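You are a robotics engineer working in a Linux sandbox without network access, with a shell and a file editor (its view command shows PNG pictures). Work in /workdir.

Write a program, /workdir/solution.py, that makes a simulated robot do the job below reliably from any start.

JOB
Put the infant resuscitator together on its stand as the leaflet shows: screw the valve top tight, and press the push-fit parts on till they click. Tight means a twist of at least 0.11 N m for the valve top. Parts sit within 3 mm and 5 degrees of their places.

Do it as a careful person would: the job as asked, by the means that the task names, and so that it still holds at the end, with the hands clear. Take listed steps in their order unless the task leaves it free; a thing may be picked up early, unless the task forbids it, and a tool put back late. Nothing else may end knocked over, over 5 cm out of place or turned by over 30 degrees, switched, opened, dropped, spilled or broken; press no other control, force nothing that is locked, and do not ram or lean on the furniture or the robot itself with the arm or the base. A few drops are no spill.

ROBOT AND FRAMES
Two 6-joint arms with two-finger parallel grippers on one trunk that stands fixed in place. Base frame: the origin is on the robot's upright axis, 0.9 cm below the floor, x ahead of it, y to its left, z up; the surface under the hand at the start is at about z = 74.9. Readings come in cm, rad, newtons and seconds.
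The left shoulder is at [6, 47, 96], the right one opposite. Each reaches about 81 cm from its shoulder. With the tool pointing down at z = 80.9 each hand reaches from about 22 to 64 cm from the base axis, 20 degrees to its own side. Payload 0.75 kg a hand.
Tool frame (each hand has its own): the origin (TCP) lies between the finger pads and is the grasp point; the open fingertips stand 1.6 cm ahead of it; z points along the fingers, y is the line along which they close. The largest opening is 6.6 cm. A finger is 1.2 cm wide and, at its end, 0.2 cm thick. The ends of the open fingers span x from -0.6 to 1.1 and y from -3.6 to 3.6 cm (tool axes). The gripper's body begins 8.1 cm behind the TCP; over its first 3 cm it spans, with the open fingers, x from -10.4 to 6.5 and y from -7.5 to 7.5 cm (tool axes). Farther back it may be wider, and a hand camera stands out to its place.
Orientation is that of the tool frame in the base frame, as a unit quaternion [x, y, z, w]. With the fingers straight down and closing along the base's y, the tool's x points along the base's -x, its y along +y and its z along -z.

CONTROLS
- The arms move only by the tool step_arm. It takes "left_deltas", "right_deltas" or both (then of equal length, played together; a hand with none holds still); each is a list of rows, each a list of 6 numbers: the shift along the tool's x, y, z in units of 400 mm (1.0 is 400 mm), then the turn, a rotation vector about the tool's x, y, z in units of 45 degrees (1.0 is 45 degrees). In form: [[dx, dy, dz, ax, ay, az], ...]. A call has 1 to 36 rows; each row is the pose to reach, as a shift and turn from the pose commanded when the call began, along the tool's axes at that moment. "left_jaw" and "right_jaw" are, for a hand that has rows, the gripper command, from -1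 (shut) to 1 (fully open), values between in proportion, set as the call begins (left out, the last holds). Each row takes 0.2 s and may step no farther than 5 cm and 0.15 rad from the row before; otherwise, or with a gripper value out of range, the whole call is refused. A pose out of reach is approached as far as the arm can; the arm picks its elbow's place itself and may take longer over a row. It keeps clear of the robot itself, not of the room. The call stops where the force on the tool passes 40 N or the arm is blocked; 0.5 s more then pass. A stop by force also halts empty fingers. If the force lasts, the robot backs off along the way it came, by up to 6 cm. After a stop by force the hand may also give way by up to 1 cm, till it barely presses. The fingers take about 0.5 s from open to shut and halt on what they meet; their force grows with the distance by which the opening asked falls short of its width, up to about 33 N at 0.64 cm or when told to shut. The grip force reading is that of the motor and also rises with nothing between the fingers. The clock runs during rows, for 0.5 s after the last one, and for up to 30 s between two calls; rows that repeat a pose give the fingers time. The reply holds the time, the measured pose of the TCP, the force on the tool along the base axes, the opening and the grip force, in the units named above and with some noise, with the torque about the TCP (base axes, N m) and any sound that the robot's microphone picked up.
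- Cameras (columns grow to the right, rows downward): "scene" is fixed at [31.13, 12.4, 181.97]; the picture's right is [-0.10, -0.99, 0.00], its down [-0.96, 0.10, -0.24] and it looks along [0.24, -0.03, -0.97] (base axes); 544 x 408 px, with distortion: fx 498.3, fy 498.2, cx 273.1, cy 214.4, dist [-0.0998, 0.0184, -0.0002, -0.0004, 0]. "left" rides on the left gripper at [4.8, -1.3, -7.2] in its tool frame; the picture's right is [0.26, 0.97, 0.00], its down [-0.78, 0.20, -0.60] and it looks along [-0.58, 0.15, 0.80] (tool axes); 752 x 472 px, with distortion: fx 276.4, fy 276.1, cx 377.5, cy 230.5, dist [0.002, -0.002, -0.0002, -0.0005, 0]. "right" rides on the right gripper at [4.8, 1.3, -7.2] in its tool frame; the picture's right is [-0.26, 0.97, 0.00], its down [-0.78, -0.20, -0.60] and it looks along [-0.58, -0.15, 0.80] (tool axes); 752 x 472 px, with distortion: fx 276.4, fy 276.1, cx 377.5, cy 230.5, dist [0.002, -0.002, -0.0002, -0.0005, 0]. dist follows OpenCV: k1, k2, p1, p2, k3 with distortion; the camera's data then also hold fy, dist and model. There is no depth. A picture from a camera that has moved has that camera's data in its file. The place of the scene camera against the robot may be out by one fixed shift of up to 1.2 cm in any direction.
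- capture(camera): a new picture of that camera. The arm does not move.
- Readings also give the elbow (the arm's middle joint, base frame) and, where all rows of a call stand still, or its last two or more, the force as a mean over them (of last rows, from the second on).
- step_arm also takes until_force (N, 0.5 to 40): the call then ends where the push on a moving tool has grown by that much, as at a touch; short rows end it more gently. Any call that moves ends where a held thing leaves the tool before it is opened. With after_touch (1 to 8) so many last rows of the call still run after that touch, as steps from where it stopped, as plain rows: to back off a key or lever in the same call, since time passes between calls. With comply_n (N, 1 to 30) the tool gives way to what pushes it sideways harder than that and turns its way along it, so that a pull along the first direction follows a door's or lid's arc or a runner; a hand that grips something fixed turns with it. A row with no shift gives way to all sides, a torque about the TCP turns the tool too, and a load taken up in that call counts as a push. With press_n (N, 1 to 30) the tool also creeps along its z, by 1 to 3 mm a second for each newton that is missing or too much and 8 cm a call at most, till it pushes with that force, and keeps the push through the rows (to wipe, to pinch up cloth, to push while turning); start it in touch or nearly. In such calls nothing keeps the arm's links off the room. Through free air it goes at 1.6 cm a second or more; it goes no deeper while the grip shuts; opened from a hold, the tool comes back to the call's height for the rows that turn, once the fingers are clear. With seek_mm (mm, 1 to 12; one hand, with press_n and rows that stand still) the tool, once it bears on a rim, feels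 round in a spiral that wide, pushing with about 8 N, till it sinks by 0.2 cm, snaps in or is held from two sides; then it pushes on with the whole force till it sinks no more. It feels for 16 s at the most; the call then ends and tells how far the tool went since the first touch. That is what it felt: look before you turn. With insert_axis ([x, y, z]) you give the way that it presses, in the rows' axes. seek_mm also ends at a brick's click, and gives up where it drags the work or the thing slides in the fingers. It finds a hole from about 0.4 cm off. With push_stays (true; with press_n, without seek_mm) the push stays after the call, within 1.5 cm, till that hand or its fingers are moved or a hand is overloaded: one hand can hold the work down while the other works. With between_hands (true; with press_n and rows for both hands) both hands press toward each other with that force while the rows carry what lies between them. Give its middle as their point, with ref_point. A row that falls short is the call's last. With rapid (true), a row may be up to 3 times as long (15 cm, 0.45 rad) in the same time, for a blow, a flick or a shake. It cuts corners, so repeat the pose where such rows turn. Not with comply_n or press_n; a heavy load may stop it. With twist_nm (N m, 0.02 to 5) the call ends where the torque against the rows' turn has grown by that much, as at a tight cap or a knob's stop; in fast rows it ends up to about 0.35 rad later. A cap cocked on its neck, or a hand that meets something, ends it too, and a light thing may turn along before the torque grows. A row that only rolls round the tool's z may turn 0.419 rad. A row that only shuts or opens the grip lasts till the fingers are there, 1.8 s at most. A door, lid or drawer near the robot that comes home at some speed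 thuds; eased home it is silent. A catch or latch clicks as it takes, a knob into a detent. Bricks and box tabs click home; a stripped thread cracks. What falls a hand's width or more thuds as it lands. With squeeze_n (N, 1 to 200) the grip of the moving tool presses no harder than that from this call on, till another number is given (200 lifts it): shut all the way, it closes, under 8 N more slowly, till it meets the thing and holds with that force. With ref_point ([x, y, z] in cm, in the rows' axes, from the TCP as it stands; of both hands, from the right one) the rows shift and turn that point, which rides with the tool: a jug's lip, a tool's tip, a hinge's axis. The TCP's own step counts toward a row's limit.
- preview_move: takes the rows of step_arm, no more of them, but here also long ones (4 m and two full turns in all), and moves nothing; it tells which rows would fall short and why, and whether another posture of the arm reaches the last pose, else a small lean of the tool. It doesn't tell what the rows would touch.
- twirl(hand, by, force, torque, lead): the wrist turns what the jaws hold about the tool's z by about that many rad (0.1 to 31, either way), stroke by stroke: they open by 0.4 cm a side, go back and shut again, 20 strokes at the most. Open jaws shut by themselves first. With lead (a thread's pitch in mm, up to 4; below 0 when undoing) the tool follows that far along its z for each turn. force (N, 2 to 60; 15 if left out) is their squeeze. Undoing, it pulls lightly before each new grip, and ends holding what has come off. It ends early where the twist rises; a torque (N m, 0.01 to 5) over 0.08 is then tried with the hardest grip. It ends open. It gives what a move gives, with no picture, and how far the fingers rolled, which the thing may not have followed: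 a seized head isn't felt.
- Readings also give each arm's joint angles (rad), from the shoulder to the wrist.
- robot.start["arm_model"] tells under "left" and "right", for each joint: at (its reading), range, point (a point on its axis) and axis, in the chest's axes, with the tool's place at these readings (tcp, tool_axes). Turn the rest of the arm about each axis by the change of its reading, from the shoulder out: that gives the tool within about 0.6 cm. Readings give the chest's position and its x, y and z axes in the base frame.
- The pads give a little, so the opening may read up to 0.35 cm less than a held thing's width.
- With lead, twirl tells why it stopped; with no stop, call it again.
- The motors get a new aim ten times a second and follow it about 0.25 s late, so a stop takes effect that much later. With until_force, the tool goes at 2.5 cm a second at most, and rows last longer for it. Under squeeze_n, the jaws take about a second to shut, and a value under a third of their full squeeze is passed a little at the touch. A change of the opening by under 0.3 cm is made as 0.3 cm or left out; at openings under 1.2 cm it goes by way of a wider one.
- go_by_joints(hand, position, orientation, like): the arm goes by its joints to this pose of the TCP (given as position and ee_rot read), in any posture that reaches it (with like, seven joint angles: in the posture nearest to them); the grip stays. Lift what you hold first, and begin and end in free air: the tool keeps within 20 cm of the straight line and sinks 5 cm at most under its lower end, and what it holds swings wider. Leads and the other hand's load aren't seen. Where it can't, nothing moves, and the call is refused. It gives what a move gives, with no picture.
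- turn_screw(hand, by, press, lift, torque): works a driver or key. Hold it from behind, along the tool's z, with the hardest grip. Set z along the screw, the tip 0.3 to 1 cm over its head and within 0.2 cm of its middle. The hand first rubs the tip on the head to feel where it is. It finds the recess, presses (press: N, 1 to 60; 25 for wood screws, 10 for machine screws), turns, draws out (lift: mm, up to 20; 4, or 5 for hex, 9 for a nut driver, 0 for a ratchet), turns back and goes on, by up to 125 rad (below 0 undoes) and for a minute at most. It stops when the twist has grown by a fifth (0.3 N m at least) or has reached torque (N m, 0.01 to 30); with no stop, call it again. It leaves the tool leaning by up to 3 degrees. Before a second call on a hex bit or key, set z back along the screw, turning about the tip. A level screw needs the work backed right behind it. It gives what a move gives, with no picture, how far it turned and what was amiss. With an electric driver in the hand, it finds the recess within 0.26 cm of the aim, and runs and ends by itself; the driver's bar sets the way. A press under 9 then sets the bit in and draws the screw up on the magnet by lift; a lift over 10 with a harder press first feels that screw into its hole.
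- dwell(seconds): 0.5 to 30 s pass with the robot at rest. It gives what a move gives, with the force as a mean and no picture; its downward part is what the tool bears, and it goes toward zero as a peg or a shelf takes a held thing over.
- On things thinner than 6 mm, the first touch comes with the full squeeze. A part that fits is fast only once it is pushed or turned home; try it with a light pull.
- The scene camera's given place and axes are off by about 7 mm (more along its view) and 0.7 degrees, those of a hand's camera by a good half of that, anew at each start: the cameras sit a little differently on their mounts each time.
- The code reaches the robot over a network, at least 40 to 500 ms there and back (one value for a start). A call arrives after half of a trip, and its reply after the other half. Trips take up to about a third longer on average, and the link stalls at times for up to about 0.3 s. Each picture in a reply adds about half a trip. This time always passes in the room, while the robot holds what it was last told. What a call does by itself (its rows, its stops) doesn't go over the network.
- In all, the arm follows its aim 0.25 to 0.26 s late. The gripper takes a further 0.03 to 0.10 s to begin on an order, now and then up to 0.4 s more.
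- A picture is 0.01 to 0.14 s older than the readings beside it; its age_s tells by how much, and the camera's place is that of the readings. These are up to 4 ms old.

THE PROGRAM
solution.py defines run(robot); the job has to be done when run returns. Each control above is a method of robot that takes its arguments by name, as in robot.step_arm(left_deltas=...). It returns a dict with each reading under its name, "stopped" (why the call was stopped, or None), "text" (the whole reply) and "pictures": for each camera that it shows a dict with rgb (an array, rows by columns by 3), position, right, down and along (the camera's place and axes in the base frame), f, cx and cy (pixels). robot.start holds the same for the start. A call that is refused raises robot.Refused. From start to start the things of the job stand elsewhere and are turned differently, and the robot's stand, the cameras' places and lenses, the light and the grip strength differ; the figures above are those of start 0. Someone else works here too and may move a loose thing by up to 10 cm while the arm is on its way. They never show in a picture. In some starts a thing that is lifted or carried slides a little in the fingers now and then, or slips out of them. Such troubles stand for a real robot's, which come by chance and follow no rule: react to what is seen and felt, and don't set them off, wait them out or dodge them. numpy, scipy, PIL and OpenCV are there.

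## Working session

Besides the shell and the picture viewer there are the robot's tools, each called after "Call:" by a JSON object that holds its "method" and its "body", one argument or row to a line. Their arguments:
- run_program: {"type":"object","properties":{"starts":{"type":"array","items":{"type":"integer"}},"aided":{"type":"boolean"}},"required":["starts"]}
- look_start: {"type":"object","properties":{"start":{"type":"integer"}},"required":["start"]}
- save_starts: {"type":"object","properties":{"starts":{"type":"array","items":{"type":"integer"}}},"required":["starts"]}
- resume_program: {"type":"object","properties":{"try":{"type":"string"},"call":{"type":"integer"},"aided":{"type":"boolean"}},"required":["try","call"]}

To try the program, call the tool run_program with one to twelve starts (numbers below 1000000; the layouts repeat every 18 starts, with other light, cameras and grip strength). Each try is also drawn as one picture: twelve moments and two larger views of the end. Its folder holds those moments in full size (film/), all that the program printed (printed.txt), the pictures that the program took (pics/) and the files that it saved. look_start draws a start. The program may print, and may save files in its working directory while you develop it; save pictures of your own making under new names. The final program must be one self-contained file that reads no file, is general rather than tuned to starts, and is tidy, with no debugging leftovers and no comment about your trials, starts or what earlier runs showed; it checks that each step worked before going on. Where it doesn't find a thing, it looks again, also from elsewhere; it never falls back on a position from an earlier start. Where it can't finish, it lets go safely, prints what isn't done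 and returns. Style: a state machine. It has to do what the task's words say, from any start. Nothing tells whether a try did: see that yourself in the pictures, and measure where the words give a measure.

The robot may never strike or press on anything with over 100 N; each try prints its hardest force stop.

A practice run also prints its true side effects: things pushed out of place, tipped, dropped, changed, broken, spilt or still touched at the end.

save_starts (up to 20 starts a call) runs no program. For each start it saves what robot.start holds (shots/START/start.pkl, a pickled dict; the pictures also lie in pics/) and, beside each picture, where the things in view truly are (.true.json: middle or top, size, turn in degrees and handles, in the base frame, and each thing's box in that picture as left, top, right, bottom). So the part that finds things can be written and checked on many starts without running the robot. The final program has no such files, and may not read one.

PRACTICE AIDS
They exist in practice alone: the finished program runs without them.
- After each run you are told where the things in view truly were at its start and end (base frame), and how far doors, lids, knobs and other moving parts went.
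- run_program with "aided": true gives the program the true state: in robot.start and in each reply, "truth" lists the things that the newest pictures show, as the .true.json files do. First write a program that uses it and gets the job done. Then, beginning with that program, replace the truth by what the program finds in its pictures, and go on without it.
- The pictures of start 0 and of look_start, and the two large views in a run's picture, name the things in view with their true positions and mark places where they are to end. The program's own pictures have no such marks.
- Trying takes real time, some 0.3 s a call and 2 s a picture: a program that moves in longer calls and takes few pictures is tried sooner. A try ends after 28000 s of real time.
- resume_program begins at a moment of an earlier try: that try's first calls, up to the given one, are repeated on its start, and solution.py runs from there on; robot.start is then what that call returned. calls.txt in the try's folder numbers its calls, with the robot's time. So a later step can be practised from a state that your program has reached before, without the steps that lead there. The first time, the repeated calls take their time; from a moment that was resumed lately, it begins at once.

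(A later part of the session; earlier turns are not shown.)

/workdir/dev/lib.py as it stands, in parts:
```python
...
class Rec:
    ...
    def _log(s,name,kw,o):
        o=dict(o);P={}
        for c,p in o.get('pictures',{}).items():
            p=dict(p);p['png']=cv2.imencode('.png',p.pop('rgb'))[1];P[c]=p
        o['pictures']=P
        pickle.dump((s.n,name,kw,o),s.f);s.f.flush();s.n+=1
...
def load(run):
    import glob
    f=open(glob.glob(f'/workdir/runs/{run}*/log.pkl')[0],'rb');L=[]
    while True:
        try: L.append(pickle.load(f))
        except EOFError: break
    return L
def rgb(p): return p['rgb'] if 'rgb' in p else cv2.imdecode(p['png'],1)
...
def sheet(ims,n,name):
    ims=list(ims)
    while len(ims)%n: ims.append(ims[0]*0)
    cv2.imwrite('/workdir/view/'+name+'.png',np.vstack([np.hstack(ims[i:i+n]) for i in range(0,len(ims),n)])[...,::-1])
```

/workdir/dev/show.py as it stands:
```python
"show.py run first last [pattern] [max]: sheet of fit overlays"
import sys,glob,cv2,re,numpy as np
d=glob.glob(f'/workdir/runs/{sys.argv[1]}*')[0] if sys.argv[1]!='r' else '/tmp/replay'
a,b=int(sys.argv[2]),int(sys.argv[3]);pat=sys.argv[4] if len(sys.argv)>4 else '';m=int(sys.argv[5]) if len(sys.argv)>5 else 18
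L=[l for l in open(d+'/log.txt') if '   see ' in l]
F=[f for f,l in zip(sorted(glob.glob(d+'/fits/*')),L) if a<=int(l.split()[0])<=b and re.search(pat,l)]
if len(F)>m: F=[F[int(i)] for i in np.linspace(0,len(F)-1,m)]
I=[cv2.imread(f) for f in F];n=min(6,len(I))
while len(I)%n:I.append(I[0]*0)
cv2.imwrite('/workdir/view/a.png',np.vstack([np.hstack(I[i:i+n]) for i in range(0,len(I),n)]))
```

View /workdir/view/a.png

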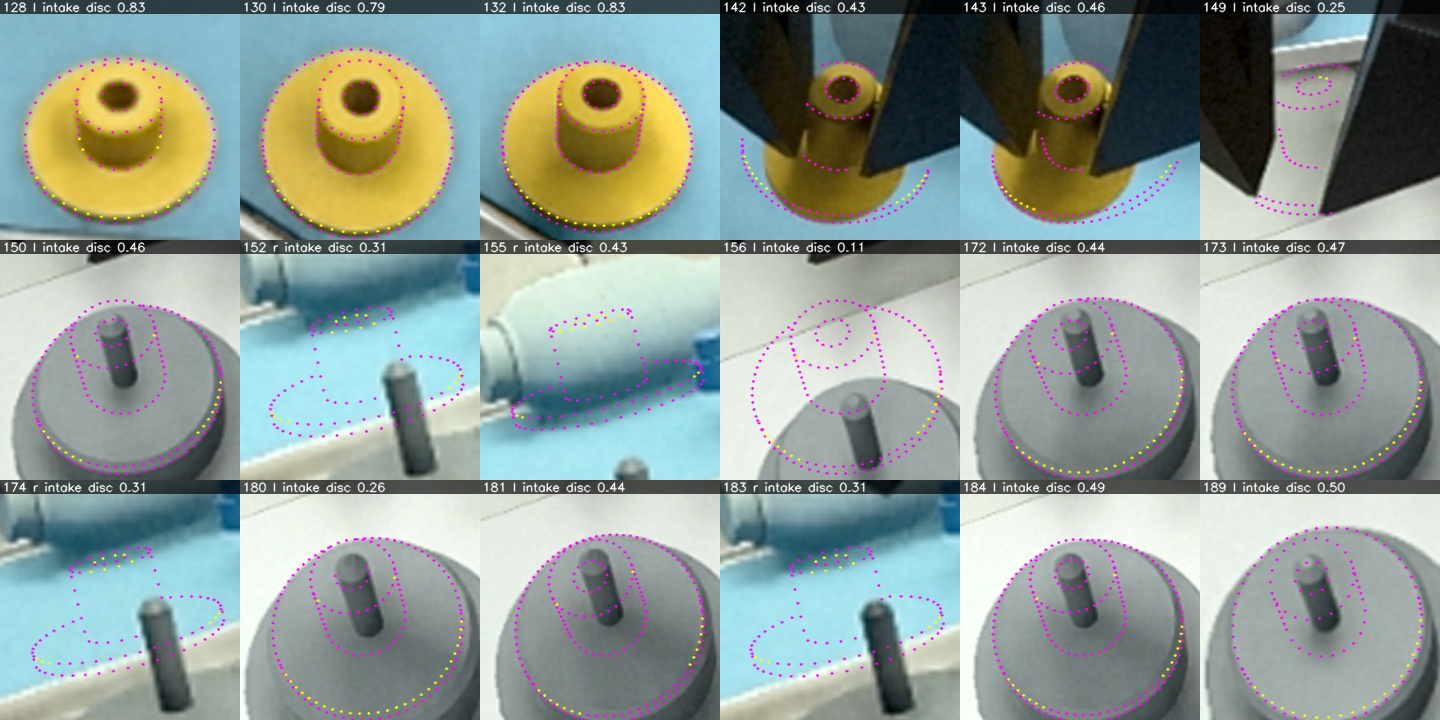

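```bash
cd /workdir && ./lg 022 'jaw|STATE pick' | sed 's/ t [0-9]* cpu.*//' | awk '{ if ($2=="STATE") printf "\n%s %s:", $1,$NF; else {$1="";$2="";$3=""; printf "%s;", $0} }' | cut -c1-200; echo; grep -A12 'STATE pick intake disc' runs/00*/log.txt runs/01*/log.txt | grep -E 'jaw' | cut -c1-140; python dev/show.py 022 340 599 "lip|ring" 40; python - <<'E'
import cv2
a=cv2.imread('/workdir/view/a.png');print(a.shape)
E
python dev/show.py 022 350 378 "lip" 6; cp view/a.png view/b.png;  python dev/show.py 022 565 599 "ring" 12; python -c "
import cv2,numpy as np
cv2.imwrite('/workdir/view/a.png',np.vstack([cv2.imread('/workdir/view/b.png'),cv2.imread('/workdir/view/a.png')]))"
```

```text
   (0,) gap 0.94 force 33.0;   (2.6,) gap 2.6 force 0.2;
74 housing:   (0.0, 6) gap 4.35 force 4.4;   (0.0,) gap 4.23 force 31.7;   (6.4,) gap 6.44 force 0.1;
128 disc:   (0.9, 6) gap 0.92 force 0.7;   (0.9,) gap 0.92 force 1.2;   (3.6,) gap 3.61 force 0.1;
193 bag:   (5.6, 6) gap 5.89 force 4.5;   (5.6,) gap 5.73 force 8.1;   (0,) gap 5.93 force 32.6;   (6.6,) gap 6.6 force 0.1;
254 body:   (0.0, 6) gap 3.84 force 7.2;   (0.0,) gap 3.77 force 30.1;   (0,) gap 3.77 force 30.8;   (6.2,) gap 6.19 force 0.0;
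339 valve:   (1.15, 6) gap 1.33 force 5.7;   (1.15,) gap 1.29 force 8.7;   (3.8,) gap 3.77 force 0.0;
381 top:   (0.0, 6) gap 4.37 force 5.9;   (0.0,) gap 4.3 force 31.7;   (6.4,) gap 6.39 force 0.1;   (0, 6) gap 3.91 force 5.4;   (0,) gap 3.84 force 31.7;   (6.4,) gap 6.39 force 0.0;   (0, 6) gap 4.3
556 ring:   (0.0, 6) gap 0.35 force 7.8;   (0.0,) gap 0.3 force 32.8;   (1.8,) gap 1.79 force 0.0;
602 diverter:   (0.0, 6) gap 4.46 force 6.9;   (0.0,) gap 4.42 force 31.2;   (0,) gap 4.42 force 30.9;   (6.4,) gap 6.42 force 0.0;
678 mask:   (5.1, 6) gap 5.11 force 1.1;   (5.1,) gap 5.08 force 0.5;   (0,) gap 5.34 force 31.5;   (6.6,) gap 6.6 force 0.1;
737 limiter:   (0.0, 6) gap 2.05 force 4.3;   (0.0,) gap 1.98 force 31.3;   (0,) gap 1.98 force 31.5;   (4.4,) gap 4.37 force 0.0;

runs/010_start17/log.txt-124    jaw left (0, 6) gap 0.55 force 7.2
runs/010_start17/log.txt-125    jaw left (0, 200.0) gap 0.44 force 33.5
(1440, 1440, 3)
```

View /workdir/view/a.png

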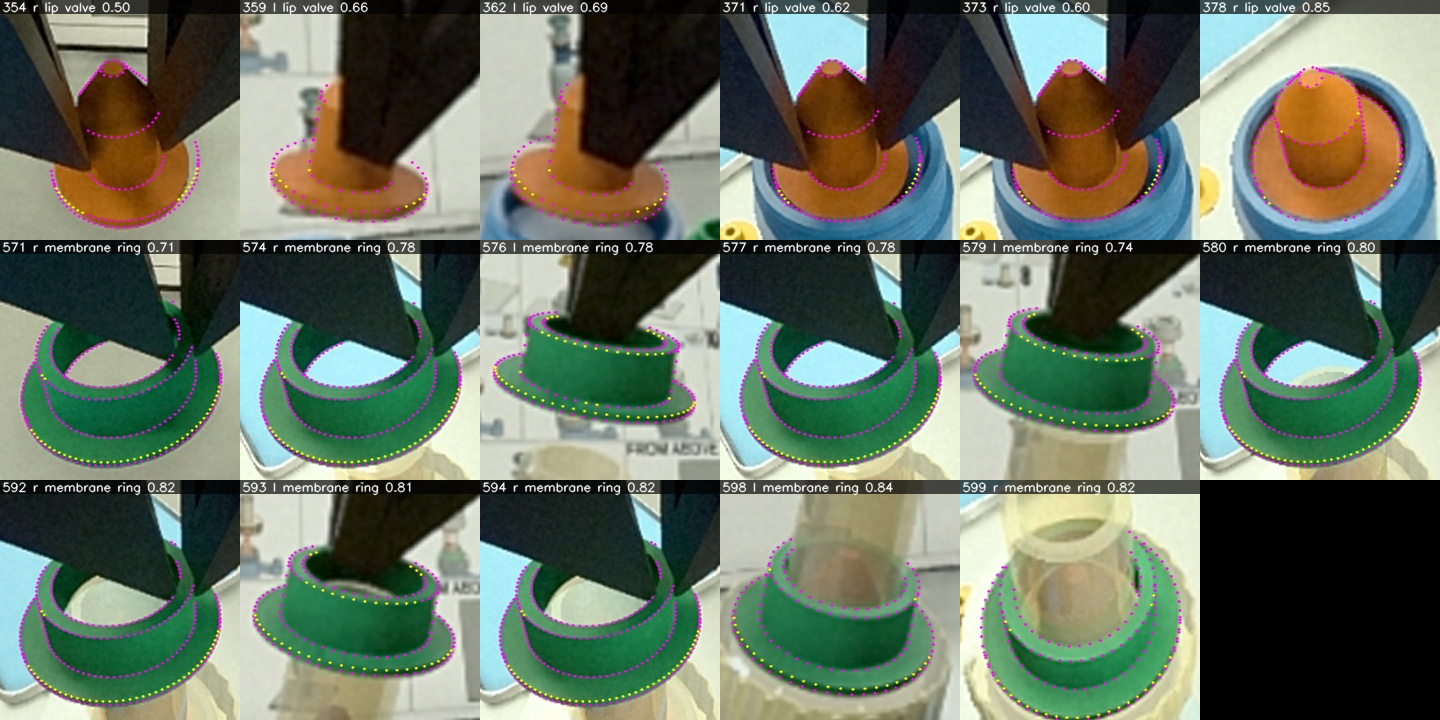

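```bash
cd /workdir && awk '$1>=124 && $1<=175' runs/010*/log.txt | grep -E 'disc|dbg|jaw|STATE' | cut -c1-130 | head -40; python dev/show.py 010 124 175 "disc" 12
```

```text
124    jaw left (0, 6) gap 0.55 force 7.2
125    jaw left (0, 200.0) gap 0.44 force 33.5
127    see left intake disc q 0.23 sh 0.49 d 11 moved [0. 0. 0.] err [0.05 0.82 0.09] tilt 0.1/1
127 STATE carry intake disc t 272 cpu 13
130 STATE align intake disc t 289 cpu 13
131    see right intake disc q 0.82 sh 0.69 d 18 moved [ 0.04 -0.03  0.03] err [0.44 0.6  0.32] tilt 1.7/0
132    see left intake disc q 0.27 sh 0.50 d 11 moved [0. 0. 0.] err [0.46 0.61 0.31] tilt 1.7/0
134    see right intake disc q 0.71 sh 0.67 d 18 moved [-0. -0.  0.] err [0.54 0.58 0.26] tilt 0.5/3
135    see left intake disc q 0.22 sh 0.50 d 11 moved [0. 0. 0.] err [0.53 0.57 0.27] tilt 0.5/3
147    see right intake disc q 0.72 sh 0.68 d 18 moved [ 0.   -0.    0.03] err [0.52 0.55 0.3 ] tilt 0.8/3
148    see left intake disc q 0.24 sh 0.50 d 11 moved [0. 0. 0.] err [0.52 0.54 0.3 ] tilt 0.8/3
148 STATE insert intake disc t 307 cpu 15
148    dbg start [-0.   -0.04  1.97] 1.45 0.44 [-0.1, -0.2, 2.3]
149    dbg 1.47 [-0.1  -0.22  1.84] 1.58 0.44 [-1.4, 1.1, 3.8]
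150    dbg 0.97 [-0.21 -0.39  1.7 ] 1.8 0.44 [1.3, -2.2, 7.8]
151    see right intake disc q 0.75 sh 0.67 d 18 moved [-0.02  0.01  0.02] err [0.5  0.62 0.37] tilt 2.8/3
152    see left intake disc q 0.20 sh 0.49 d 11 moved [0. 0. 0.] err [0.51 0.62 0.37] tilt 2.8/3
152    dbg seen [-0.19 -0.36  1.71] 3.47 0.44 [1.3, -2.2, 7.8]
153    dbg 4 [-0.08 -0.12  1.52] 3.21 0.97 [0.3, -0.3, 2.9]
154    dbg 8 [0.14 0.31 0.67] 3.16 1.06 [2.3, -2.3, 5.6]
155    dbg 12 [0.04 0.15 0.24] 3.14 1.06 [1.2, -2.1, 11.7]
156    see right intake disc q 0.79 sh 0.66 d 18 moved [-0.   -0.   -0.06] err [0.51 0.57 0.27] tilt 1.4/3
157    see left intake disc q 0.77 sh 0.60 d 11 moved [0. 0. 0.] err [0.51 0.57 0.29] tilt 1.4/3
157    dbg seen [0.05 0.11 0.2 ] 1.07 1.06 [1.2, -2.1, 11.7]
157 STATE release intake disc t 315 cpu 16
159    jaw left (3.6,) gap 3.56 force 0.1
161    see right intake disc q 0.85 sh 0.95 d 18 moved [ 0.03 -0.05  0.16] err [0.41 0.6  0.36] tilt 1.5/0
162    see left intake disc q 0.72 sh 0.97 d 15 moved [ 0.01  0.01 -0.  ] err [0.42 0.61 0.36] tilt 1.5/0
162    dbg END [-0.   -0.06  0.16] 0.84 0.0
162 STATE approach bag t 322 cpu 16
166 STATE pick bag t 339 cpu 17
175    jaw left (0, 6) gap 5.8 force 4.8
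```

View /workdir/view/a.png

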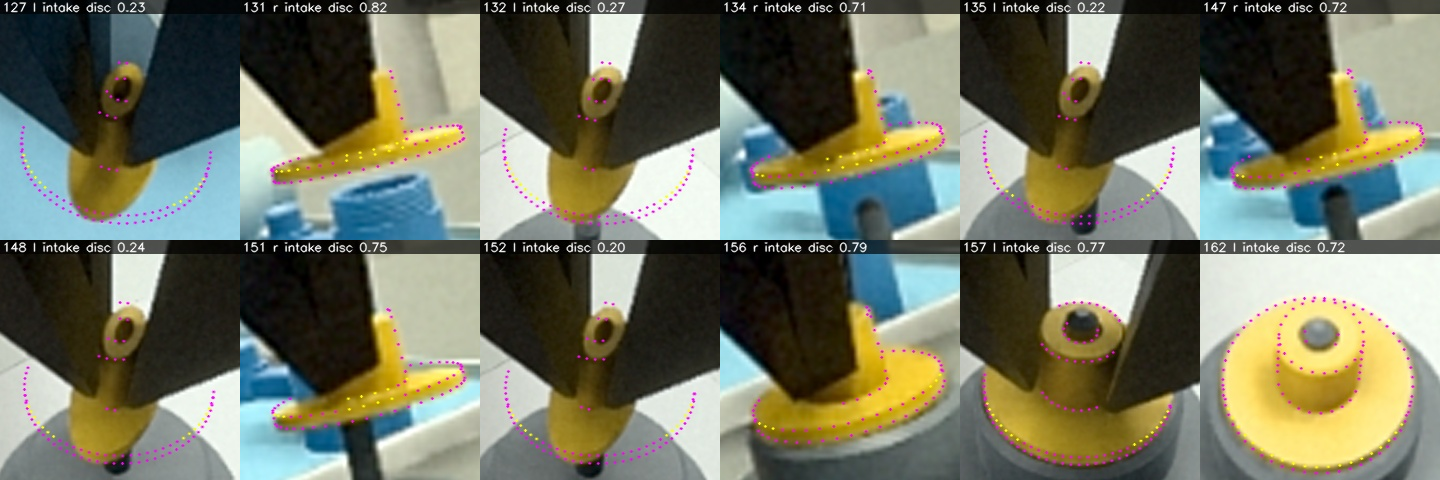

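```bash
cd /workdir; awk '($1>=215 && $1<=245)||($1>=363&&$1<=373)||($1>=699&&$1<=729)' runs/022*/log.txt | grep -E 'dbg' | cut -c1-100
```

```text
217    dbg lower 0 [-0.   -0.04  2.57] 5.96 3.0
218    dbg lower 0 [0.07 0.05 1.98] 5.96 3.4
219    dbg lower 0 [ 0.03 -0.06  1.48] 5.96 4.1
223    dbg lower 0 [0.15 0.04 1.38] 5.96 2.8
226    dbg lower 0 [-0.02 -0.03  1.1 ] 5.96 3.8
227    dbg lower 0 [ 0.04 -0.01  0.81] 5.96 3.4
228    dbg lower 0 [ 0.05 -0.    0.55] 5.96 4.0
231    dbg seen [0.05 0.01 0.57] 0.13
232    dbg lower 0 [ 0.09 -0.    0.14] 5.96 6.1
233    dbg lower 1 [0.1  0.   0.15] 5.96 4.8
234    dbg lower 2 [0.13 0.   0.17] 5.96 6.3
235    dbg lower 3 [0.12 0.01 0.16] 5.96 8.3
238    dbg seen [0.08 0.01 0.18] 0.03
245    dbg press 17.93 [-0.   -0.07  0.03] [5.5, -6.0, 21.0]
368    dbg lower 0 [ 0.06 -0.01  0.53] 1.29 2.3
369    dbg lower 0 [-0.01  0.01  0.27] 1.29 2.0
370    dbg lower 0 [-0.01  0.03  0.07] 1.29 1.9
373    dbg seen [-0.02  0.03  0.03] 0.5
701    dbg lower 0 [-0.08 -0.06  2.01] 5.41 1.2
706    dbg lower 0 [ 0.   -0.03  1.76] 5.41 4.3
707    dbg lower 0 [ 0.01 -0.05  1.43] 5.41 3.4
708    dbg lower 0 [ 0.03 -0.07  1.3 ] 5.41 3.1
711    dbg seen [ 0.03 -0.08  1.33] 0.39
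712    dbg lower 0 [-0.05 -0.09  0.7 ] 5.41 3.2
713    dbg lower 0 [-0.02 -0.09  0.16] 5.38 3.7
714    dbg lower 1 [ 0.01 -0.1   0.18] 5.38 4.1
715    dbg lower 2 [ 0.18 -0.18  0.17] 5.38 5.6
716    dbg lower 0 [ 0.17 -0.13  0.11] 5.38 13.2
718    dbg lower 1 [ 0.   -0.03  0.1 ] 5.38 -0.7
719    dbg lower 2 [ 0.15 -0.12  0.09] 5.38 6.5
722    dbg seen [ 0.03 -0.06  0.15] 0.49
729    dbg press 17.33 [ 0.05 -0.04  0.04] [-0.6, -1.3, 20.7]
```

```bash
cd /workdir
cd dev && cat > surv.py <<'E'
import lib,cv2,numpy as np,sys
L=lib.load(sys.argv[1])
ims=[]
for n,name,kw,o in L[7:27]:
    if name=='capture':
        for c,p in o['pictures'].items():
            im=cv2.resize(lib.rgb(p),(470,295),interpolation=cv2.INTER_AREA)
            if c!='scene': im=im[::-1,::-1].copy()
            cv2.putText(im,'%d %s'%(n,c),(5,20),0,.6,(255,0,0),2);ims.append(im)
lib.sheet(ims,3,'a')
E
python surv.py 022
```

```text
(no output)
```

View /workdir/view/a.png

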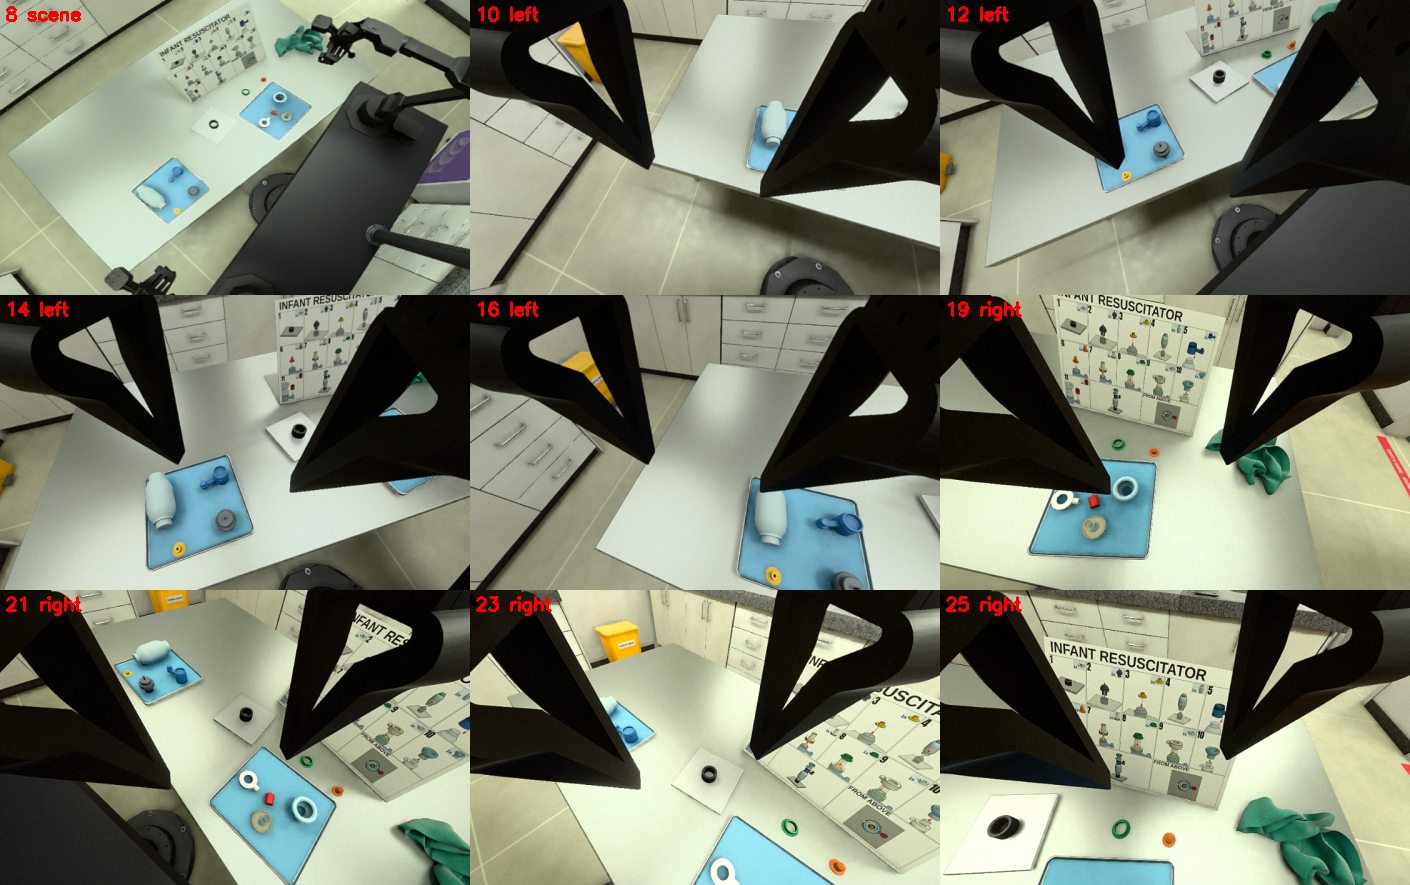

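```bash
cd /workdir && cat > dev/cfg.py <<'E'
from harness import *
RESUME=None
def stop(job,name): return name=='approach' or name=='recover' and job.tries['recover',len(job.to_do)]>0
E
```

```text
(no output)
```

Call:
{"method": "run_program", "body": {
  "starts": [0,1,2,3,4,5,6,7,8,9,10,11],
  "aided": true
}}

```text
start 0: the program ran to its end; ended at 208 s after 72 calls; force stops 0; side effects: none; picture: runs/023_start0/film.png
truly, at the start (base frame, cm): resuscitator stand middle [56.5, 13.4, 76.7], turned 157.0 degrees; intake housing middle [38.7, 34.9, 78.7], turned -80.0 degrees; intake disc middle [60.5, 39.0, 75.5], turned 126.0 degrees; lip valve middle [39.9, -12.5, 76.2], turned -172.0 degrees; membrane ring middle [47.8, -31.4, 76.2], turned -90.0 degrees; resuscitator bag middle [37.9, 45.5, 78.8], turned 86.0 degrees; valve body middle [47.6, 38.5, 77.7], turned 79.0 degrees; valve top middle [46.7, -25.3, 78.2], turned 77.0 degrees; exhaust diverter middle [58.2, -21.0, 76.5], turned 48.0 degrees; face mask middle [58.2, -31.5, 77.7], turned 135.0 degrees; pressure limiter middle [45.7, -8.0, 75.9], turned 83.0 degrees; bag parts tray middle [43.1, 41.3, 75.6], turned -80.0 degrees; valve parts tray middle [53.3, -24.2, 75.6], turned -90.0 degrees
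truly, at the end (base frame, cm): resuscitator stand middle [40.1, 3.3, 76.7], turned 141.0 degrees; intake housing middle [38.7, 34.9, 78.7], turned -80.0 degrees; intake disc middle [60.5, 39.0, 75.5], turned 126.0 degrees; lip valve middle [39.9, -12.5, 76.2], turned -172.0 degrees; membrane ring middle [47.8, -31.4, 76.2], turned -90.0 degrees; resuscitator bag middle [37.9, 45.5, 78.8], turned 86.0 degrees; valve body middle [47.6, 38.5, 77.7], turned 79.0 degrees; valve top middle [46.7, -25.3, 78.2], turned 77.0 degrees; exhaust diverter middle [58.2, -21.0, 76.5], turned 48.0 degrees; face mask middle [58.2, -31.5, 77.7], turned 135.0 degrees; pressure limiter middle [45.7, -8.0, 75.9], turned 83.0 degrees; bag parts tray middle [43.1, 41.3, 75.6], turned -80.0 degrees; valve parts tray middle [53.3, -24.2, 75.6], turned -90.0 degrees

start 1: the program ran to its end; ended at 167 s after 60 calls; force stops 0; side effects: none; picture: runs/023_start1/film.png
truly, at the start (base frame, cm): resuscitator stand middle [40.6, -13.4, 75.9], turned -179.0 degrees; intake housing middle [56.3, 30.0, 77.1], turned 6.0 degrees; intake disc middle [38.0, 28.2, 74.7], turned 171.0 degrees; lip valve middle [31.2, -27.8, 75.3], turned 14.0 degrees; membrane ring middle [30.1, -33.9, 74.6], turned -45.0 degrees; resuscitator bag middle [56.2, 17.0, 78.0], turned 171.0 degrees; valve body middle [48.4, 12.8, 76.9], turned 106.0 degrees; valve top middle [38.5, -42.7, 77.4], turned 137.0 degrees; exhaust diverter middle [47.2, -36.1, 75.7], turned -142.0 degrees; face mask middle [46.9, -55.2, 76.9], turned 92.0 degrees; pressure limiter middle [39.6, -49.1, 75.9], turned 27.0 degrees; valve parts tray middle [41.9, -44.3, 74.8], turned -101.0 degrees; bag parts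 tray middle [50.1, 11.3, 74.8], turned -85.0 degrees; resuscitator leaflet middle [71.6, -37.2, 87.3], turned -91.0 degrees
truly, at the end (base frame, cm): resuscitator stand middle [38.3, -10.5, 75.9], turned 179.0 degrees; intake housing middle [56.3, 30.0, 77.1], turned 6.0 degrees; intake disc middle [38.0, 28.2, 74.7], turned 171.0 degrees; lip valve middle [31.2, -27.8, 75.3], turned 14.0 degrees; membrane ring middle [30.1, -33.9, 74.6], turned -45.0 degrees; resuscitator bag middle [56.2, 17.0, 78.0], turned 171.0 degrees; valve body middle [48.4, 12.8, 76.9], turned 106.0 degrees; valve top middle [38.5, -42.7, 77.4], turned 137.0 degrees; exhaust diverter middle [47.2, -36.1, 75.7], turned -142.0 degrees; face mask middle [46.9, -55.2, 76.9], turned 92.0 degrees; pressure limiter middle [39.6, -49.1, 75.9], turned 27.0 degrees; valve parts tray middle [41.9, -44.3, 74.8], turned -101.0 degrees; resuscitator leaflet middle [71.6, -37.2, 87.3], turned -91.0 degrees

start 2: the program ran to its end; ended at 197 s after 66 calls; force stops 0; side effects: none; picture: runs/023_start2/film.png
truly, at the start (base frame, cm): resuscitator stand middle [53.7, -9.6, 76.8], turned 77.0 degrees; intake housing middle [45.1, 15.9, 78.8], turned -129.0 degrees; intake disc middle [46.1, 22.7, 76.4], turned 18.0 degrees; lip valve middle [34.8, -27.3, 76.2], turned 145.0 degrees; membrane ring middle [43.0, -56.8, 75.5], turned 124.0 degrees; resuscitator bag middle [61.7, 24.9, 79.0], turned 163.0 degrees; valve body middle [59.9, 9.9, 77.8], turned 34.0 degrees; valve top middle [38.2, -38.3, 78.3], turned -176.0 degrees; exhaust diverter middle [44.5, -43.4, 76.6], turned 95.0 degrees; face mask middle [28.4, -43.2, 77.0], turned 71.0 degrees; pressure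 limiter middle [39.4, -50.7, 76.8], turned -73.0 degrees; valve parts tray middle [41.3, -42.4, 75.7], turned -99.0 degrees; bag parts tray middle [53.0, 19.5, 75.7], turned -106.0 degrees; resuscitator leaflet middle [67.0, -44.3, 88.2], turned -102.0 degrees
truly, at the end (base frame, cm): resuscitator stand middle [39.2, -4.2, 76.8], turned 83.0 degrees; intake housing middle [45.1, 15.9, 78.8], turned -129.0 degrees; intake disc middle [46.1, 22.7, 76.4], turned 18.0 degrees; lip valve middle [34.8, -27.3, 76.2], turned 145.0 degrees; membrane ring middle [43.0, -56.8, 75.5], turned 124.0 degrees; resuscitator bag middle [61.7, 24.9, 79.0], turned 163.0 degrees; valve body middle [59.9, 9.9, 77.8], turned 34.0 degrees; valve top middle [38.2, -38.3, 78.3], turned -176.0 degrees; exhaust diverter middle [44.5, -43.4, 76.6], turned 95.0 degrees; face mask middle [28.4, -43.2, 77.0], turned 71.0 degrees; pressure limiter middle [39.4, -50.7, 76.8], turned -73.0 degrees; valve parts tray middle [41.3, -42.4, 75.7], turned -99.0 degrees; resuscitator leaflet middle [67.0, -44.3, 88.2], turned -102.0 degrees; theatre towel middle [47.4, -75.2, 77.2], its own corners [[45.0, -76.7, 75.0], [39.6, -84.3, 78.2], [49.0, -82.9, 78.8], [53.4, -68.8, 75.0]], 19% lying open; bag parts tray middle [53.0, 19.5, 75.7], turned -106.0 degrees

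start 3: the program ran to its end; ended at 199 s after 68 calls; force stops 0; side effects: none; picture: runs/023_start3/film.png
truly, at the start (base frame, cm): resuscitator stand middle [52.8, -0.7, 74.8], turned 103.0 degrees; intake housing middle [44.5, 35.5, 76.8], turned -169.0 degrees; intake disc middle [48.6, 21.0, 74.4], turned -110.0 degrees; lip valve middle [53.7, -42.4, 74.3], turned -159.0 degrees; membrane ring middle [37.5, -42.6, 74.4], turned 87.0 degrees; resuscitator bag middle [52.4, 33.9, 76.9], turned -173.0 degrees; valve body middle [58.7, 18.0, 75.0], turned 107.0 degrees; valve top middle [37.7, -29.1, 76.3], turned 175.0 degrees; exhaust diverter middle [44.8, -27.8, 74.7], turned -99.0 degrees; face mask middle [36.5, -35.9, 75.8], turned 159.0 degrees; pressure limiter middle [53.1, -20.2, 74.1], turned -39.0 degrees; valve parts tray middle [40.5, -33.2, 73.7], turned -99.0 degrees; bag parts tray middle [48.7, 27.4, 73.7], turned -108.0 degrees
truly, at the end (base frame, cm): resuscitator stand middle [39.3, -4.2, 74.8], turned 108.0 degrees; intake housing middle [44.5, 35.5, 76.8], turned -169.0 degrees; intake disc middle [48.6, 21.0, 74.4], turned -110.0 degrees; lip valve middle [53.7, -42.4, 74.3], turned -159.0 degrees; membrane ring middle [37.5, -42.6, 74.4], turned 87.0 degrees; resuscitator bag middle [52.4, 33.9, 76.9], turned -173.0 degrees; valve body middle [58.7, 18.0, 75.0], turned 107.0 degrees; valve top middle [37.7, -29.1, 76.3], turned 175.0 degrees; exhaust diverter middle [44.8, -27.8, 74.7], turned -99.0 degrees; face mask middle [36.5, -35.9, 75.8], turned 159.0 degrees; pressure limiter middle [53.1, -20.2, 74.1], turned -39.0 degrees; valve parts tray middle [40.5, -33.2, 73.7], turned -99.0 degrees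; bag parts tray middle [48.7, 27.4, 73.7], turned -108.0 degrees; theatre towel middle [54.5, -65.9, 75.2], its own corners [[52.1, -67.6, 73.1], [47.4, -75.6, 76.2], [56.6, -73.4, 76.8], [59.9, -59.1, 73.1]], 19% lying open

start 4: the program ran to its end; ended at 182 s after 71 calls; force stops 0; side effects: none; picture: runs/023_start4/film.png
truly, at the start (base frame, cm): resuscitator stand middle [52.1, 1.8, 75.4], turned -72.0 degrees; intake housing middle [54.8, 17.6, 76.6], turned 129.0 degrees; intake disc middle [43.6, 24.9, 75.0], turned 149.0 degrees; lip valve middle [57.5, -17.0, 75.7], turned 177.0 degrees; membrane ring middle [60.7, -21.9, 74.9], turned 107.0 degrees; resuscitator bag middle [38.6, 32.0, 77.5], turned -79.0 degrees; valve body middle [55.4, 37.3, 76.4], turned -8.0 degrees; valve top middle [48.2, -28.4, 76.9], turned -80.0 degrees; exhaust diverter middle [61.6, -35.0, 75.2], turned 6.0 degrees; face mask middle [39.0, -16.7, 75.6], turned -5.0 degrees; pressure limiter middle [66.3, -29.6, 74.6], turned -79.0 degrees; bag parts tray middle [47.8, 31.3, 74.3], turned -67.0 degrees
truly, at the end (base frame, cm): resuscitator stand middle [40.6, -3.3, 75.4], turned -69.0 degrees; intake housing middle [54.8, 17.6, 76.6], turned 129.0 degrees; intake disc middle [43.6, 24.9, 75.0], turned 149.0 degrees; lip valve middle [57.5, -17.0, 75.7], turned 177.0 degrees; membrane ring middle [60.7, -21.9, 74.9], turned 107.0 degrees; resuscitator bag middle [38.6, 32.0, 77.5], turned -79.0 degrees; valve body middle [55.4, 37.3, 76.4], turned -8.0 degrees; valve top middle [48.2, -28.4, 76.9], turned -80.0 degrees; exhaust diverter middle [61.6, -35.0, 75.2], turned 6.0 degrees; face mask middle [39.0, -16.7, 75.6], turned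 -5.0 degrees; pressure limiter middle [66.3, -29.6, 74.6], turned -79.0 degrees; bag parts tray middle [47.8, 31.3, 74.3], turned -67.0 degrees; valve parts tray middle [53.6, -27.4, 74.3], turned -80.0 degrees

start 5: the program ran to its end; ended at 178 s after 68 calls; force stops 0; side effects: none; picture: runs/023_start5/film.png
truly, at the start (base frame, cm): resuscitator stand middle [50.6, -10.1, 74.8], turned 47.0 degrees; intake housing middle [60.4, 25.3, 76.0], turned 1.0 degrees; intake disc middle [43.6, 20.9, 74.4], turned 97.0 degrees; lip valve middle [52.7, -41.4, 74.3], turned 66.0 degrees; membrane ring middle [26.8, -31.9, 73.6], turned 39.0 degrees; resuscitator bag middle [50.8, 24.4, 80.3], turned -80.0 degrees; valve body middle [55.9, 15.2, 75.8], turned -9.0 degrees; valve top middle [38.4, -24.4, 76.3], turned 109.0 degrees; exhaust diverter middle [44.6, -31.5, 74.7], turned -128.0 degrees; face mask middle [44.0, -50.2, 75.0], turned -117.0 degrees; pressure limiter middle [51.2, -33.6, 74.9], turned -38.0 degrees; valve parts tray middle [41.8, -33.5, 73.7], turned -103.0 degrees; bag parts tray middle [46.6, 19.1, 73.7], turned -80.0 degrees
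truly, at the end (base frame, cm): resuscitator stand middle [40.5, -6.2, 74.8], turned 53.0 degrees; intake housing middle [60.4, 25.3, 76.0], turned 1.0 degrees; intake disc middle [43.6, 20.9, 74.4], turned 97.0 degrees; lip valve middle [52.7, -41.4, 74.3], turned 66.0 degrees; membrane ring middle [26.8, -31.9, 73.6], turned 39.0 degrees; resuscitator bag middle [50.8, 24.4, 80.3], turned -80.0 degrees; valve body middle [55.9, 15.2, 75.8], turned -9.0 degrees; valve top middle [38.4, -24.4, 76.3], turned 109.0 degrees; exhaust diverter middle [44.6, -31.5, 74.7], turned -128.0 degrees; face mask middle [44.0, -50.2, 75.0], turned -117.0 degrees; pressure limiter middle [51.2, -33.6, 74.9], turned -38.0 degrees; valve parts tray middle [41.8, -33.5, 73.7], turned -103.0 degrees; theatre towel middle [53.8, -68.5, 75.2], its own corners [[51.5, -70.3, 73.1], [47.0, -78.4, 76.2], [56.1, -76.0, 76.8], [59.1, -61.6, 73.1]], 19% lying open; bag parts tray middle [46.6, 19.1, 73.7], turned -80.0 degrees

start 6: the program ran to its end; ended at 191 s after 71 calls; force stops 0; side effects: none; picture: runs/023_start6/film.png
truly, at the start (base frame, cm): resuscitator stand middle [58.3, -12.0, 76.6], turned -53.0 degrees; intake housing middle [53.8, 22.5, 78.6], turned 177.0 degrees; intake disc middle [55.1, 30.0, 76.2], turned -144.0 degrees; lip valve middle [56.6, -31.4, 76.0], turned 40.0 degrees; membrane ring middle [36.1, -39.2, 76.1], turned -24.0 degrees; resuscitator bag middle [71.5, 28.1, 78.7], turned 76.0 degrees; valve body middle [65.9, 18.7, 77.6], turned 86.0 degrees; valve top middle [36.7, -33.5, 78.1], turned -109.0 degrees; exhaust diverter middle [40.7, -26.6, 76.4], turned -33.0 degrees; face mask middle [43.8, -39.3, 77.6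], turned 10.0 degrees; pressure limiter middle [50.7, -50.3, 75.8], turned -145.0 degrees; valve parts tray middle [41.8, -35.3, 75.5], turned -109.0 degrees; bag parts tray middle [62.2, 24.3, 75.5], turned -101.0 degrees
truly, at the end (base frame, cm): resuscitator stand middle [40.2, -5.5, 76.6], turned -48.0 degrees; intake housing middle [53.8, 22.5, 78.6], turned 177.0 degrees; intake disc middle [55.1, 30.0, 76.2], turned -144.0 degrees; lip valve middle [56.6, -31.4, 76.0], turned 40.0 degrees; membrane ring middle [36.1, -39.2, 76.1], turned -24.0 degrees; resuscitator bag middle [71.5, 28.1, 78.7], turned 76.0 degrees; valve body middle [65.9, 18.7, 77.6], turned 86.0 degrees; valve top middle [36.7, -33.5, 78.1], turned -109.0 degrees; exhaust diverter middle [40.7, -26.6, 76.4], turned -33.0 degrees; face mask middle [43.8, -39.3, 77.6], turned 10.0 degrees; pressure limiter middle [50.7, -50.3, 75.8], turned -145.0 degrees; valve parts tray middle [41.8, -35.3, 75.5], turned -109.0 degrees; theatre towel middle [54.3, -67.2, 77.0], its own corners [[51.8, -68.7, 74.8], [46.4, -76.3, 78.0], [55.8, -74.9, 78.5], [60.3, -60.9, 74.8]], 19% lying open

start 7: the program ran to its end; ended at 183 s after 68 calls; force stops 0; side effects: none; picture: runs/023_start7/film.png
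truly, at the start (base frame, cm): resuscitator stand middle [50.8, 3.3, 75.0], turned -25.0 degrees; intake housing middle [39.9, 26.8, 77.0], turned -101.0 degrees; intake disc middle [28.9, 25.4, 73.8], turned -40.0 degrees; lip valve middle [57.4, -25.8, 75.2], turned 6.0 degrees; membrane ring middle [50.9, -35.2, 74.5], turned -76.0 degrees; resuscitator bag middle [39.0, 35.9, 77.1], turned 145.0 degrees; valve body middle [50.3, 26.6, 76.0], turned -13.0 degrees; valve top middle [49.2, -28.2, 76.5], turned -76.0 degrees; exhaust diverter middle [55.6, -19.3, 74.8], turned -122.0 degrees; face mask middle [43.0, -34.1, 75.2], turned 20.0 degrees; pressure limiter middle [66.2, -21.3, 74.2], turned 113.0 degrees; bag parts tray middle [43.5, 28.6, 73.9], turned -79.0 degrees; valve parts tray middle [54.6, -26.9, 73.9], turned -76.0 degrees
truly, at the end (base frame, cm): resuscitator stand middle [39.7, -5.4, 75.0], turned -30.0 degrees; intake housing middle [39.9, 26.8, 77.0], turned -101.0 degrees; intake disc middle [28.9, 25.4, 73.8], turned -40.0 degrees; lip valve middle [57.4, -25.8, 75.2], turned 6.0 degrees; membrane ring middle [50.9, -35.2, 74.5], turned -76.0 degrees; resuscitator bag middle [39.0, 35.9, 77.1], turned 145.0 degrees; valve body middle [50.3, 26.6, 76.0], turned -13.0 degrees; valve top middle [49.2, -28.2, 76.5], turned -76.0 degrees; exhaust diverter middle [55.6, -19.3, 74.8], turned -122.0 degrees; face mask middle [43.0, -34.1, 75.2], turned 20.0 degrees; pressure limiter middle [66.2, -21.3, 74.2], turned 113.0 degrees; bag parts tray middle [43.5, 28.6, 73.9], turned -79.0 degrees; valve parts tray middle [54.6, -26.9, 73.9], turned -76.0 degrees

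start 8: the program ran to its end; ended at 182 s after 69 calls; force stops 0; side effects: none; picture: runs/023_start8/film.png
truly, at the start (base frame, cm): resuscitator stand middle [50.4, 1.2, 76.8], turned 68.0 degrees; intake housing middle [37.2, 42.6, 78.0], turned 44.0 degrees; intake disc middle [61.8, 20.8, 75.6], turned 177.0 degrees; lip valve middle [41.1, -14.7, 76.2], turned -4.0 degrees; membrane ring middle [43.3, -38.1, 76.3], turned -175.0 degrees; resuscitator bag middle [45.4, 31.5, 78.9], turned -9.0 degrees; valve body middle [51.5, 24.6, 77.8], turned -98.0 degrees; valve top middle [44.3, -31.7, 78.3], turned -82.0 degrees; exhaust diverter middle [51.3, -22.4, 76.6], turned 162.0 degrees; face mask middle [55.3, -40.4, 77.8], turned -123.0 degrees; pressure limiter middle [44.6, -21.6, 76.8], turned 145.0 degrees; valve parts tray middle [49.8, -30.9, 75.7], turned -82.0 degrees; bag parts tray middle [48.3, 30.6, 75.7], turned -98.0 degrees
truly, at the end (base frame, cm): resuscitator stand middle [41.4, 4.7, 76.8], turned 63.0 degrees; intake housing middle [37.2, 42.6, 78.0], turned 44.0 degrees; intake disc middle [61.8, 20.8, 75.6], turned 177.0 degrees; lip valve middle [41.1, -14.7, 76.2], turned -4.0 degrees; membrane ring middle [43.3, -38.1, 76.3], turned -175.0 degrees; resuscitator bag middle [45.4, 31.5, 78.9], turned -9.0 degrees; valve body middle [51.5, 24.6, 77.8], turned -98.0 degrees; valve top middle [44.3, -31.7, 78.3], turned -82.0 degrees; exhaust diverter middle [51.3, -22.4, 76.6], turned 162.0 degrees; face mask middle [55.3, -40.4, 77.8], turned -123.0 degrees; pressure limiter middle [44.6, -21.6, 76.8], turned 145.0 degrees; bag parts tray middle [48.3, 30.6, 75.7], turned -98.0 degrees; valve parts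 tray middle [49.8, -30.9, 75.7], turned -82.0 degrees; theatre towel middle [65.0, -59.9, 77.2], its own corners [[62.9, -61.9, 75.0], [59.3, -70.5, 78.2], [68.1, -67.0, 78.8], [69.4, -52.4, 75.0]], 19% lying open

start 9: the program ran to its end; ended at 181 s after 69 calls; force stops 0; side effects: none; picture: runs/023_start9/film.png
truly, at the start (base frame, cm): resuscitator stand middle [47.0, -4.0, 75.3], turned -5.0 degrees; intake housing middle [32.3, 28.0, 77.3], turned 20.0 degrees; intake disc middle [47.9, 33.0, 74.9], turned -79.0 degrees; lip valve middle [22.9, -12.2, 74.7], turned -11.0 degrees; membrane ring middle [29.7, -33.5, 74.8], turned 8.0 degrees; resuscitator bag middle [63.8, 14.5, 76.6], turned 156.0 degrees; valve body middle [43.6, 23.0, 76.3], turned -87.0 degrees; valve top middle [30.1, -21.9, 76.8], turned 12.0 degrees; exhaust diverter middle [38.9, -20.2, 75.1], turned -14.0 degrees; face mask middle [38.6, -41.8, 75.5], turned -29.0 degrees; pressure limiter middle [44.8, -34.9, 74.5], turned 136.0 degrees; valve parts tray middle [33.2, -26.9, 74.2], turned -100.0 degrees; bag parts tray middle [42.6, 28.9, 74.2], turned -114.0 degrees; resuscitator leaflet middle [67.0, -25.9, 86.8], turned -96.0 degrees
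truly, at the end (base frame, cm): resuscitator stand middle [38.1, -3.5, 75.3], turned -1.0 degrees; intake housing middle [32.3, 28.0, 77.3], turned 20.0 degrees; intake disc middle [47.9, 33.0, 74.9], turned -79.0 degrees; lip valve middle [22.9, -12.2, 74.7], turned -11.0 degrees; membrane ring middle [29.7, -33.5, 74.8], turned 8.0 degrees; resuscitator bag middle [63.8, 14.5, 76.6], turned 156.0 degrees; valve body middle [43.6, 23.0, 76.3], turned -87.0 degrees; valve top middle [30.1, -21.9, 76.8], turned 12.0 degrees; exhaust diverter middle [38.9, -20.2, 75.1], turned -14.0 degrees; face mask middle [38.6, -41.8, 75.5], turned -29.0 degrees; pressure limiter middle [44.8, -34.9, 74.5], turned 136.0 degrees; theatre towel middle [45.0, -60.3, 75.7], its own corners [[42.6, -61.9, 73.5], [37.8, -69.9, 76.7], [47.0, -67.8, 77.3], [50.5, -53.5, 73.5]], 19% lying open; bag parts tray middle [42.6, 28.9, 74.2], turned -114.0 degrees; valve parts tray middle [33.2, -26.9, 74.2], turned -100.0 degrees; resuscitator leaflet middle [67.0, -25.9, 86.8], turned -96.0 degrees

start 10: the program ran to its end; ended at 184 s after 65 calls; force stops 0; side effects: none; picture: runs/023_start10/film.png
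truly, at the start (base frame, cm): resuscitator stand middle [42.9, 1.9, 76.5], turned 24.0 degrees; intake housing middle [41.5, 31.1, 78.5], turned 84.0 degrees; intake disc middle [40.0, 25.0, 76.1], turned -167.0 degrees; lip valve middle [56.7, -16.4, 76.0], turned 69.0 degrees; membrane ring middle [34.6, -35.6, 76.1], turned -81.0 degrees; resuscitator bag middle [50.7, 24.8, 78.6], turned 32.0 degrees; valve body middle [35.9, 42.5, 76.7], turned 54.0 degrees; valve top middle [30.8, -29.2, 78.0], turned 118.0 degrees; exhaust diverter middle [42.5, -26.7, 76.4], turned -102.0 degrees; face mask middle [45.6, -34.9, 77.5], turned 31.0 degrees; pressure limiter middle [55.6, -28.7, 75.8], turned -179.0 degrees; valve parts tray middle [38.9, -27.6, 75.4], turned -81.0 degrees; bag parts tray middle [45.9, 28.7, 75.4], turned -103.0 degrees
truly, at the end (base frame, cm): resuscitator stand middle [40.2, -4.4, 76.5], turned 22.0 degrees; intake housing middle [41.5, 31.1, 78.5], turned 84.0 degrees; intake disc middle [40.0, 25.0, 76.1], turned -167.0 degrees; lip valve middle [56.7, -16.4, 76.0], turned 69.0 degrees; membrane ring middle [34.6, -35.6, 76.1], turned -81.0 degrees; resuscitator bag middle [50.7, 24.8, 78.6], turned 32.0 degrees; valve body middle [35.9, 42.5, 76.7], turned 54.0 degrees; valve top middle [30.8, -29.2, 78.0], turned 118.0 degrees; exhaust diverter middle [42.5, -26.7, 76.4], turned -102.0 degrees; face mask middle [45.6, -34.9, 77.5], turned 31.0 degrees; pressure limiter middle [55.6, -28.7, 75.8], turned -179.0 degrees; bag parts tray middle [45.9, 28.7, 75.4], turned -103.0 degrees; valve parts tray middle [38.9, -27.6, 75.4], turned -81.0 degrees; theatre towel middle [58.0, -59.5, 77.0], its own corners [[55.8, -61.4, 74.8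], [51.8, -69.8, 78.0], [60.8, -66.8, 78.5], [62.8, -52.2, 74.8]], 19% lying open

start 11: the program ran to its end; ended at 181 s after 68 calls; force stops 0; side effects: none; picture: runs/023_start11/film.png
truly, at the start (base frame, cm): resuscitator stand middle [49.6, 2.5, 76.1], turned -154.0 degrees; intake housing middle [55.3, 20.5, 78.1], turned 82.0 degrees; intake disc middle [48.4, 31.1, 75.7], turned -87.0 degrees; lip valve middle [61.3, -25.7, 76.3], turned 179.0 degrees; membrane ring middle [51.0, -40.3, 75.6], turned -172.0 degrees; resuscitator bag middle [55.8, 31.9, 78.2], turned -172.0 degrees; valve body middle [64.4, 20.2, 77.1], turned 7.0 degrees; valve top middle [44.3, -30.2, 77.6], turned -115.0 degrees; exhaust diverter middle [54.7, -25.8, 75.9], turned -119.0 degrees; face mask middle [61.5, -38.1, 77.1], turned -51.0 degrees; pressure limiter middle [44.1, -23.0, 76.1], turned -161.0 degrees; valve parts tray middle [52.7, -32.3, 75.0], turned -86.0 degrees
truly, at the end (base frame, cm): resuscitator stand middle [41.4, -4.9, 76.1], turned -150.0 degrees; intake housing middle [55.3, 20.5, 78.1], turned 82.0 degrees; intake disc middle [48.4, 31.1, 75.7], turned -87.0 degrees; lip valve middle [61.3, -25.7, 76.3], turned 179.0 degrees; membrane ring middle [51.0, -40.3, 75.6], turned -172.0 degrees; resuscitator bag middle [55.8, 31.9, 78.2], turned -172.0 degrees; valve body middle [64.4, 20.2, 77.1], turned 7.0 degrees; valve top middle [44.3, -30.2, 77.6], turned -115.0 degrees; exhaust diverter middle [54.7, -25.8, 75.9], turned -119.0 degrees; face mask middle [61.5, -38.1, 77.1], turned -51.0 degrees; pressure limiter middle [44.1, -23.0, 76.1], turned -161.0 degrees; valve parts tray middle [52.7, -32.3, 75.0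], turned -86.0 degrees; bag parts tray middle [54.1, 28.6, 75.0], turned -91.0 degrees; theatre towel middle [65.3, -59.4, 76.5], its own corners [[63.1, -61.3, 74.3], [59.3, -69.8, 77.5], [68.2, -66.7, 78.1], [69.9, -52.0, 74.3]], 19% lying open
```

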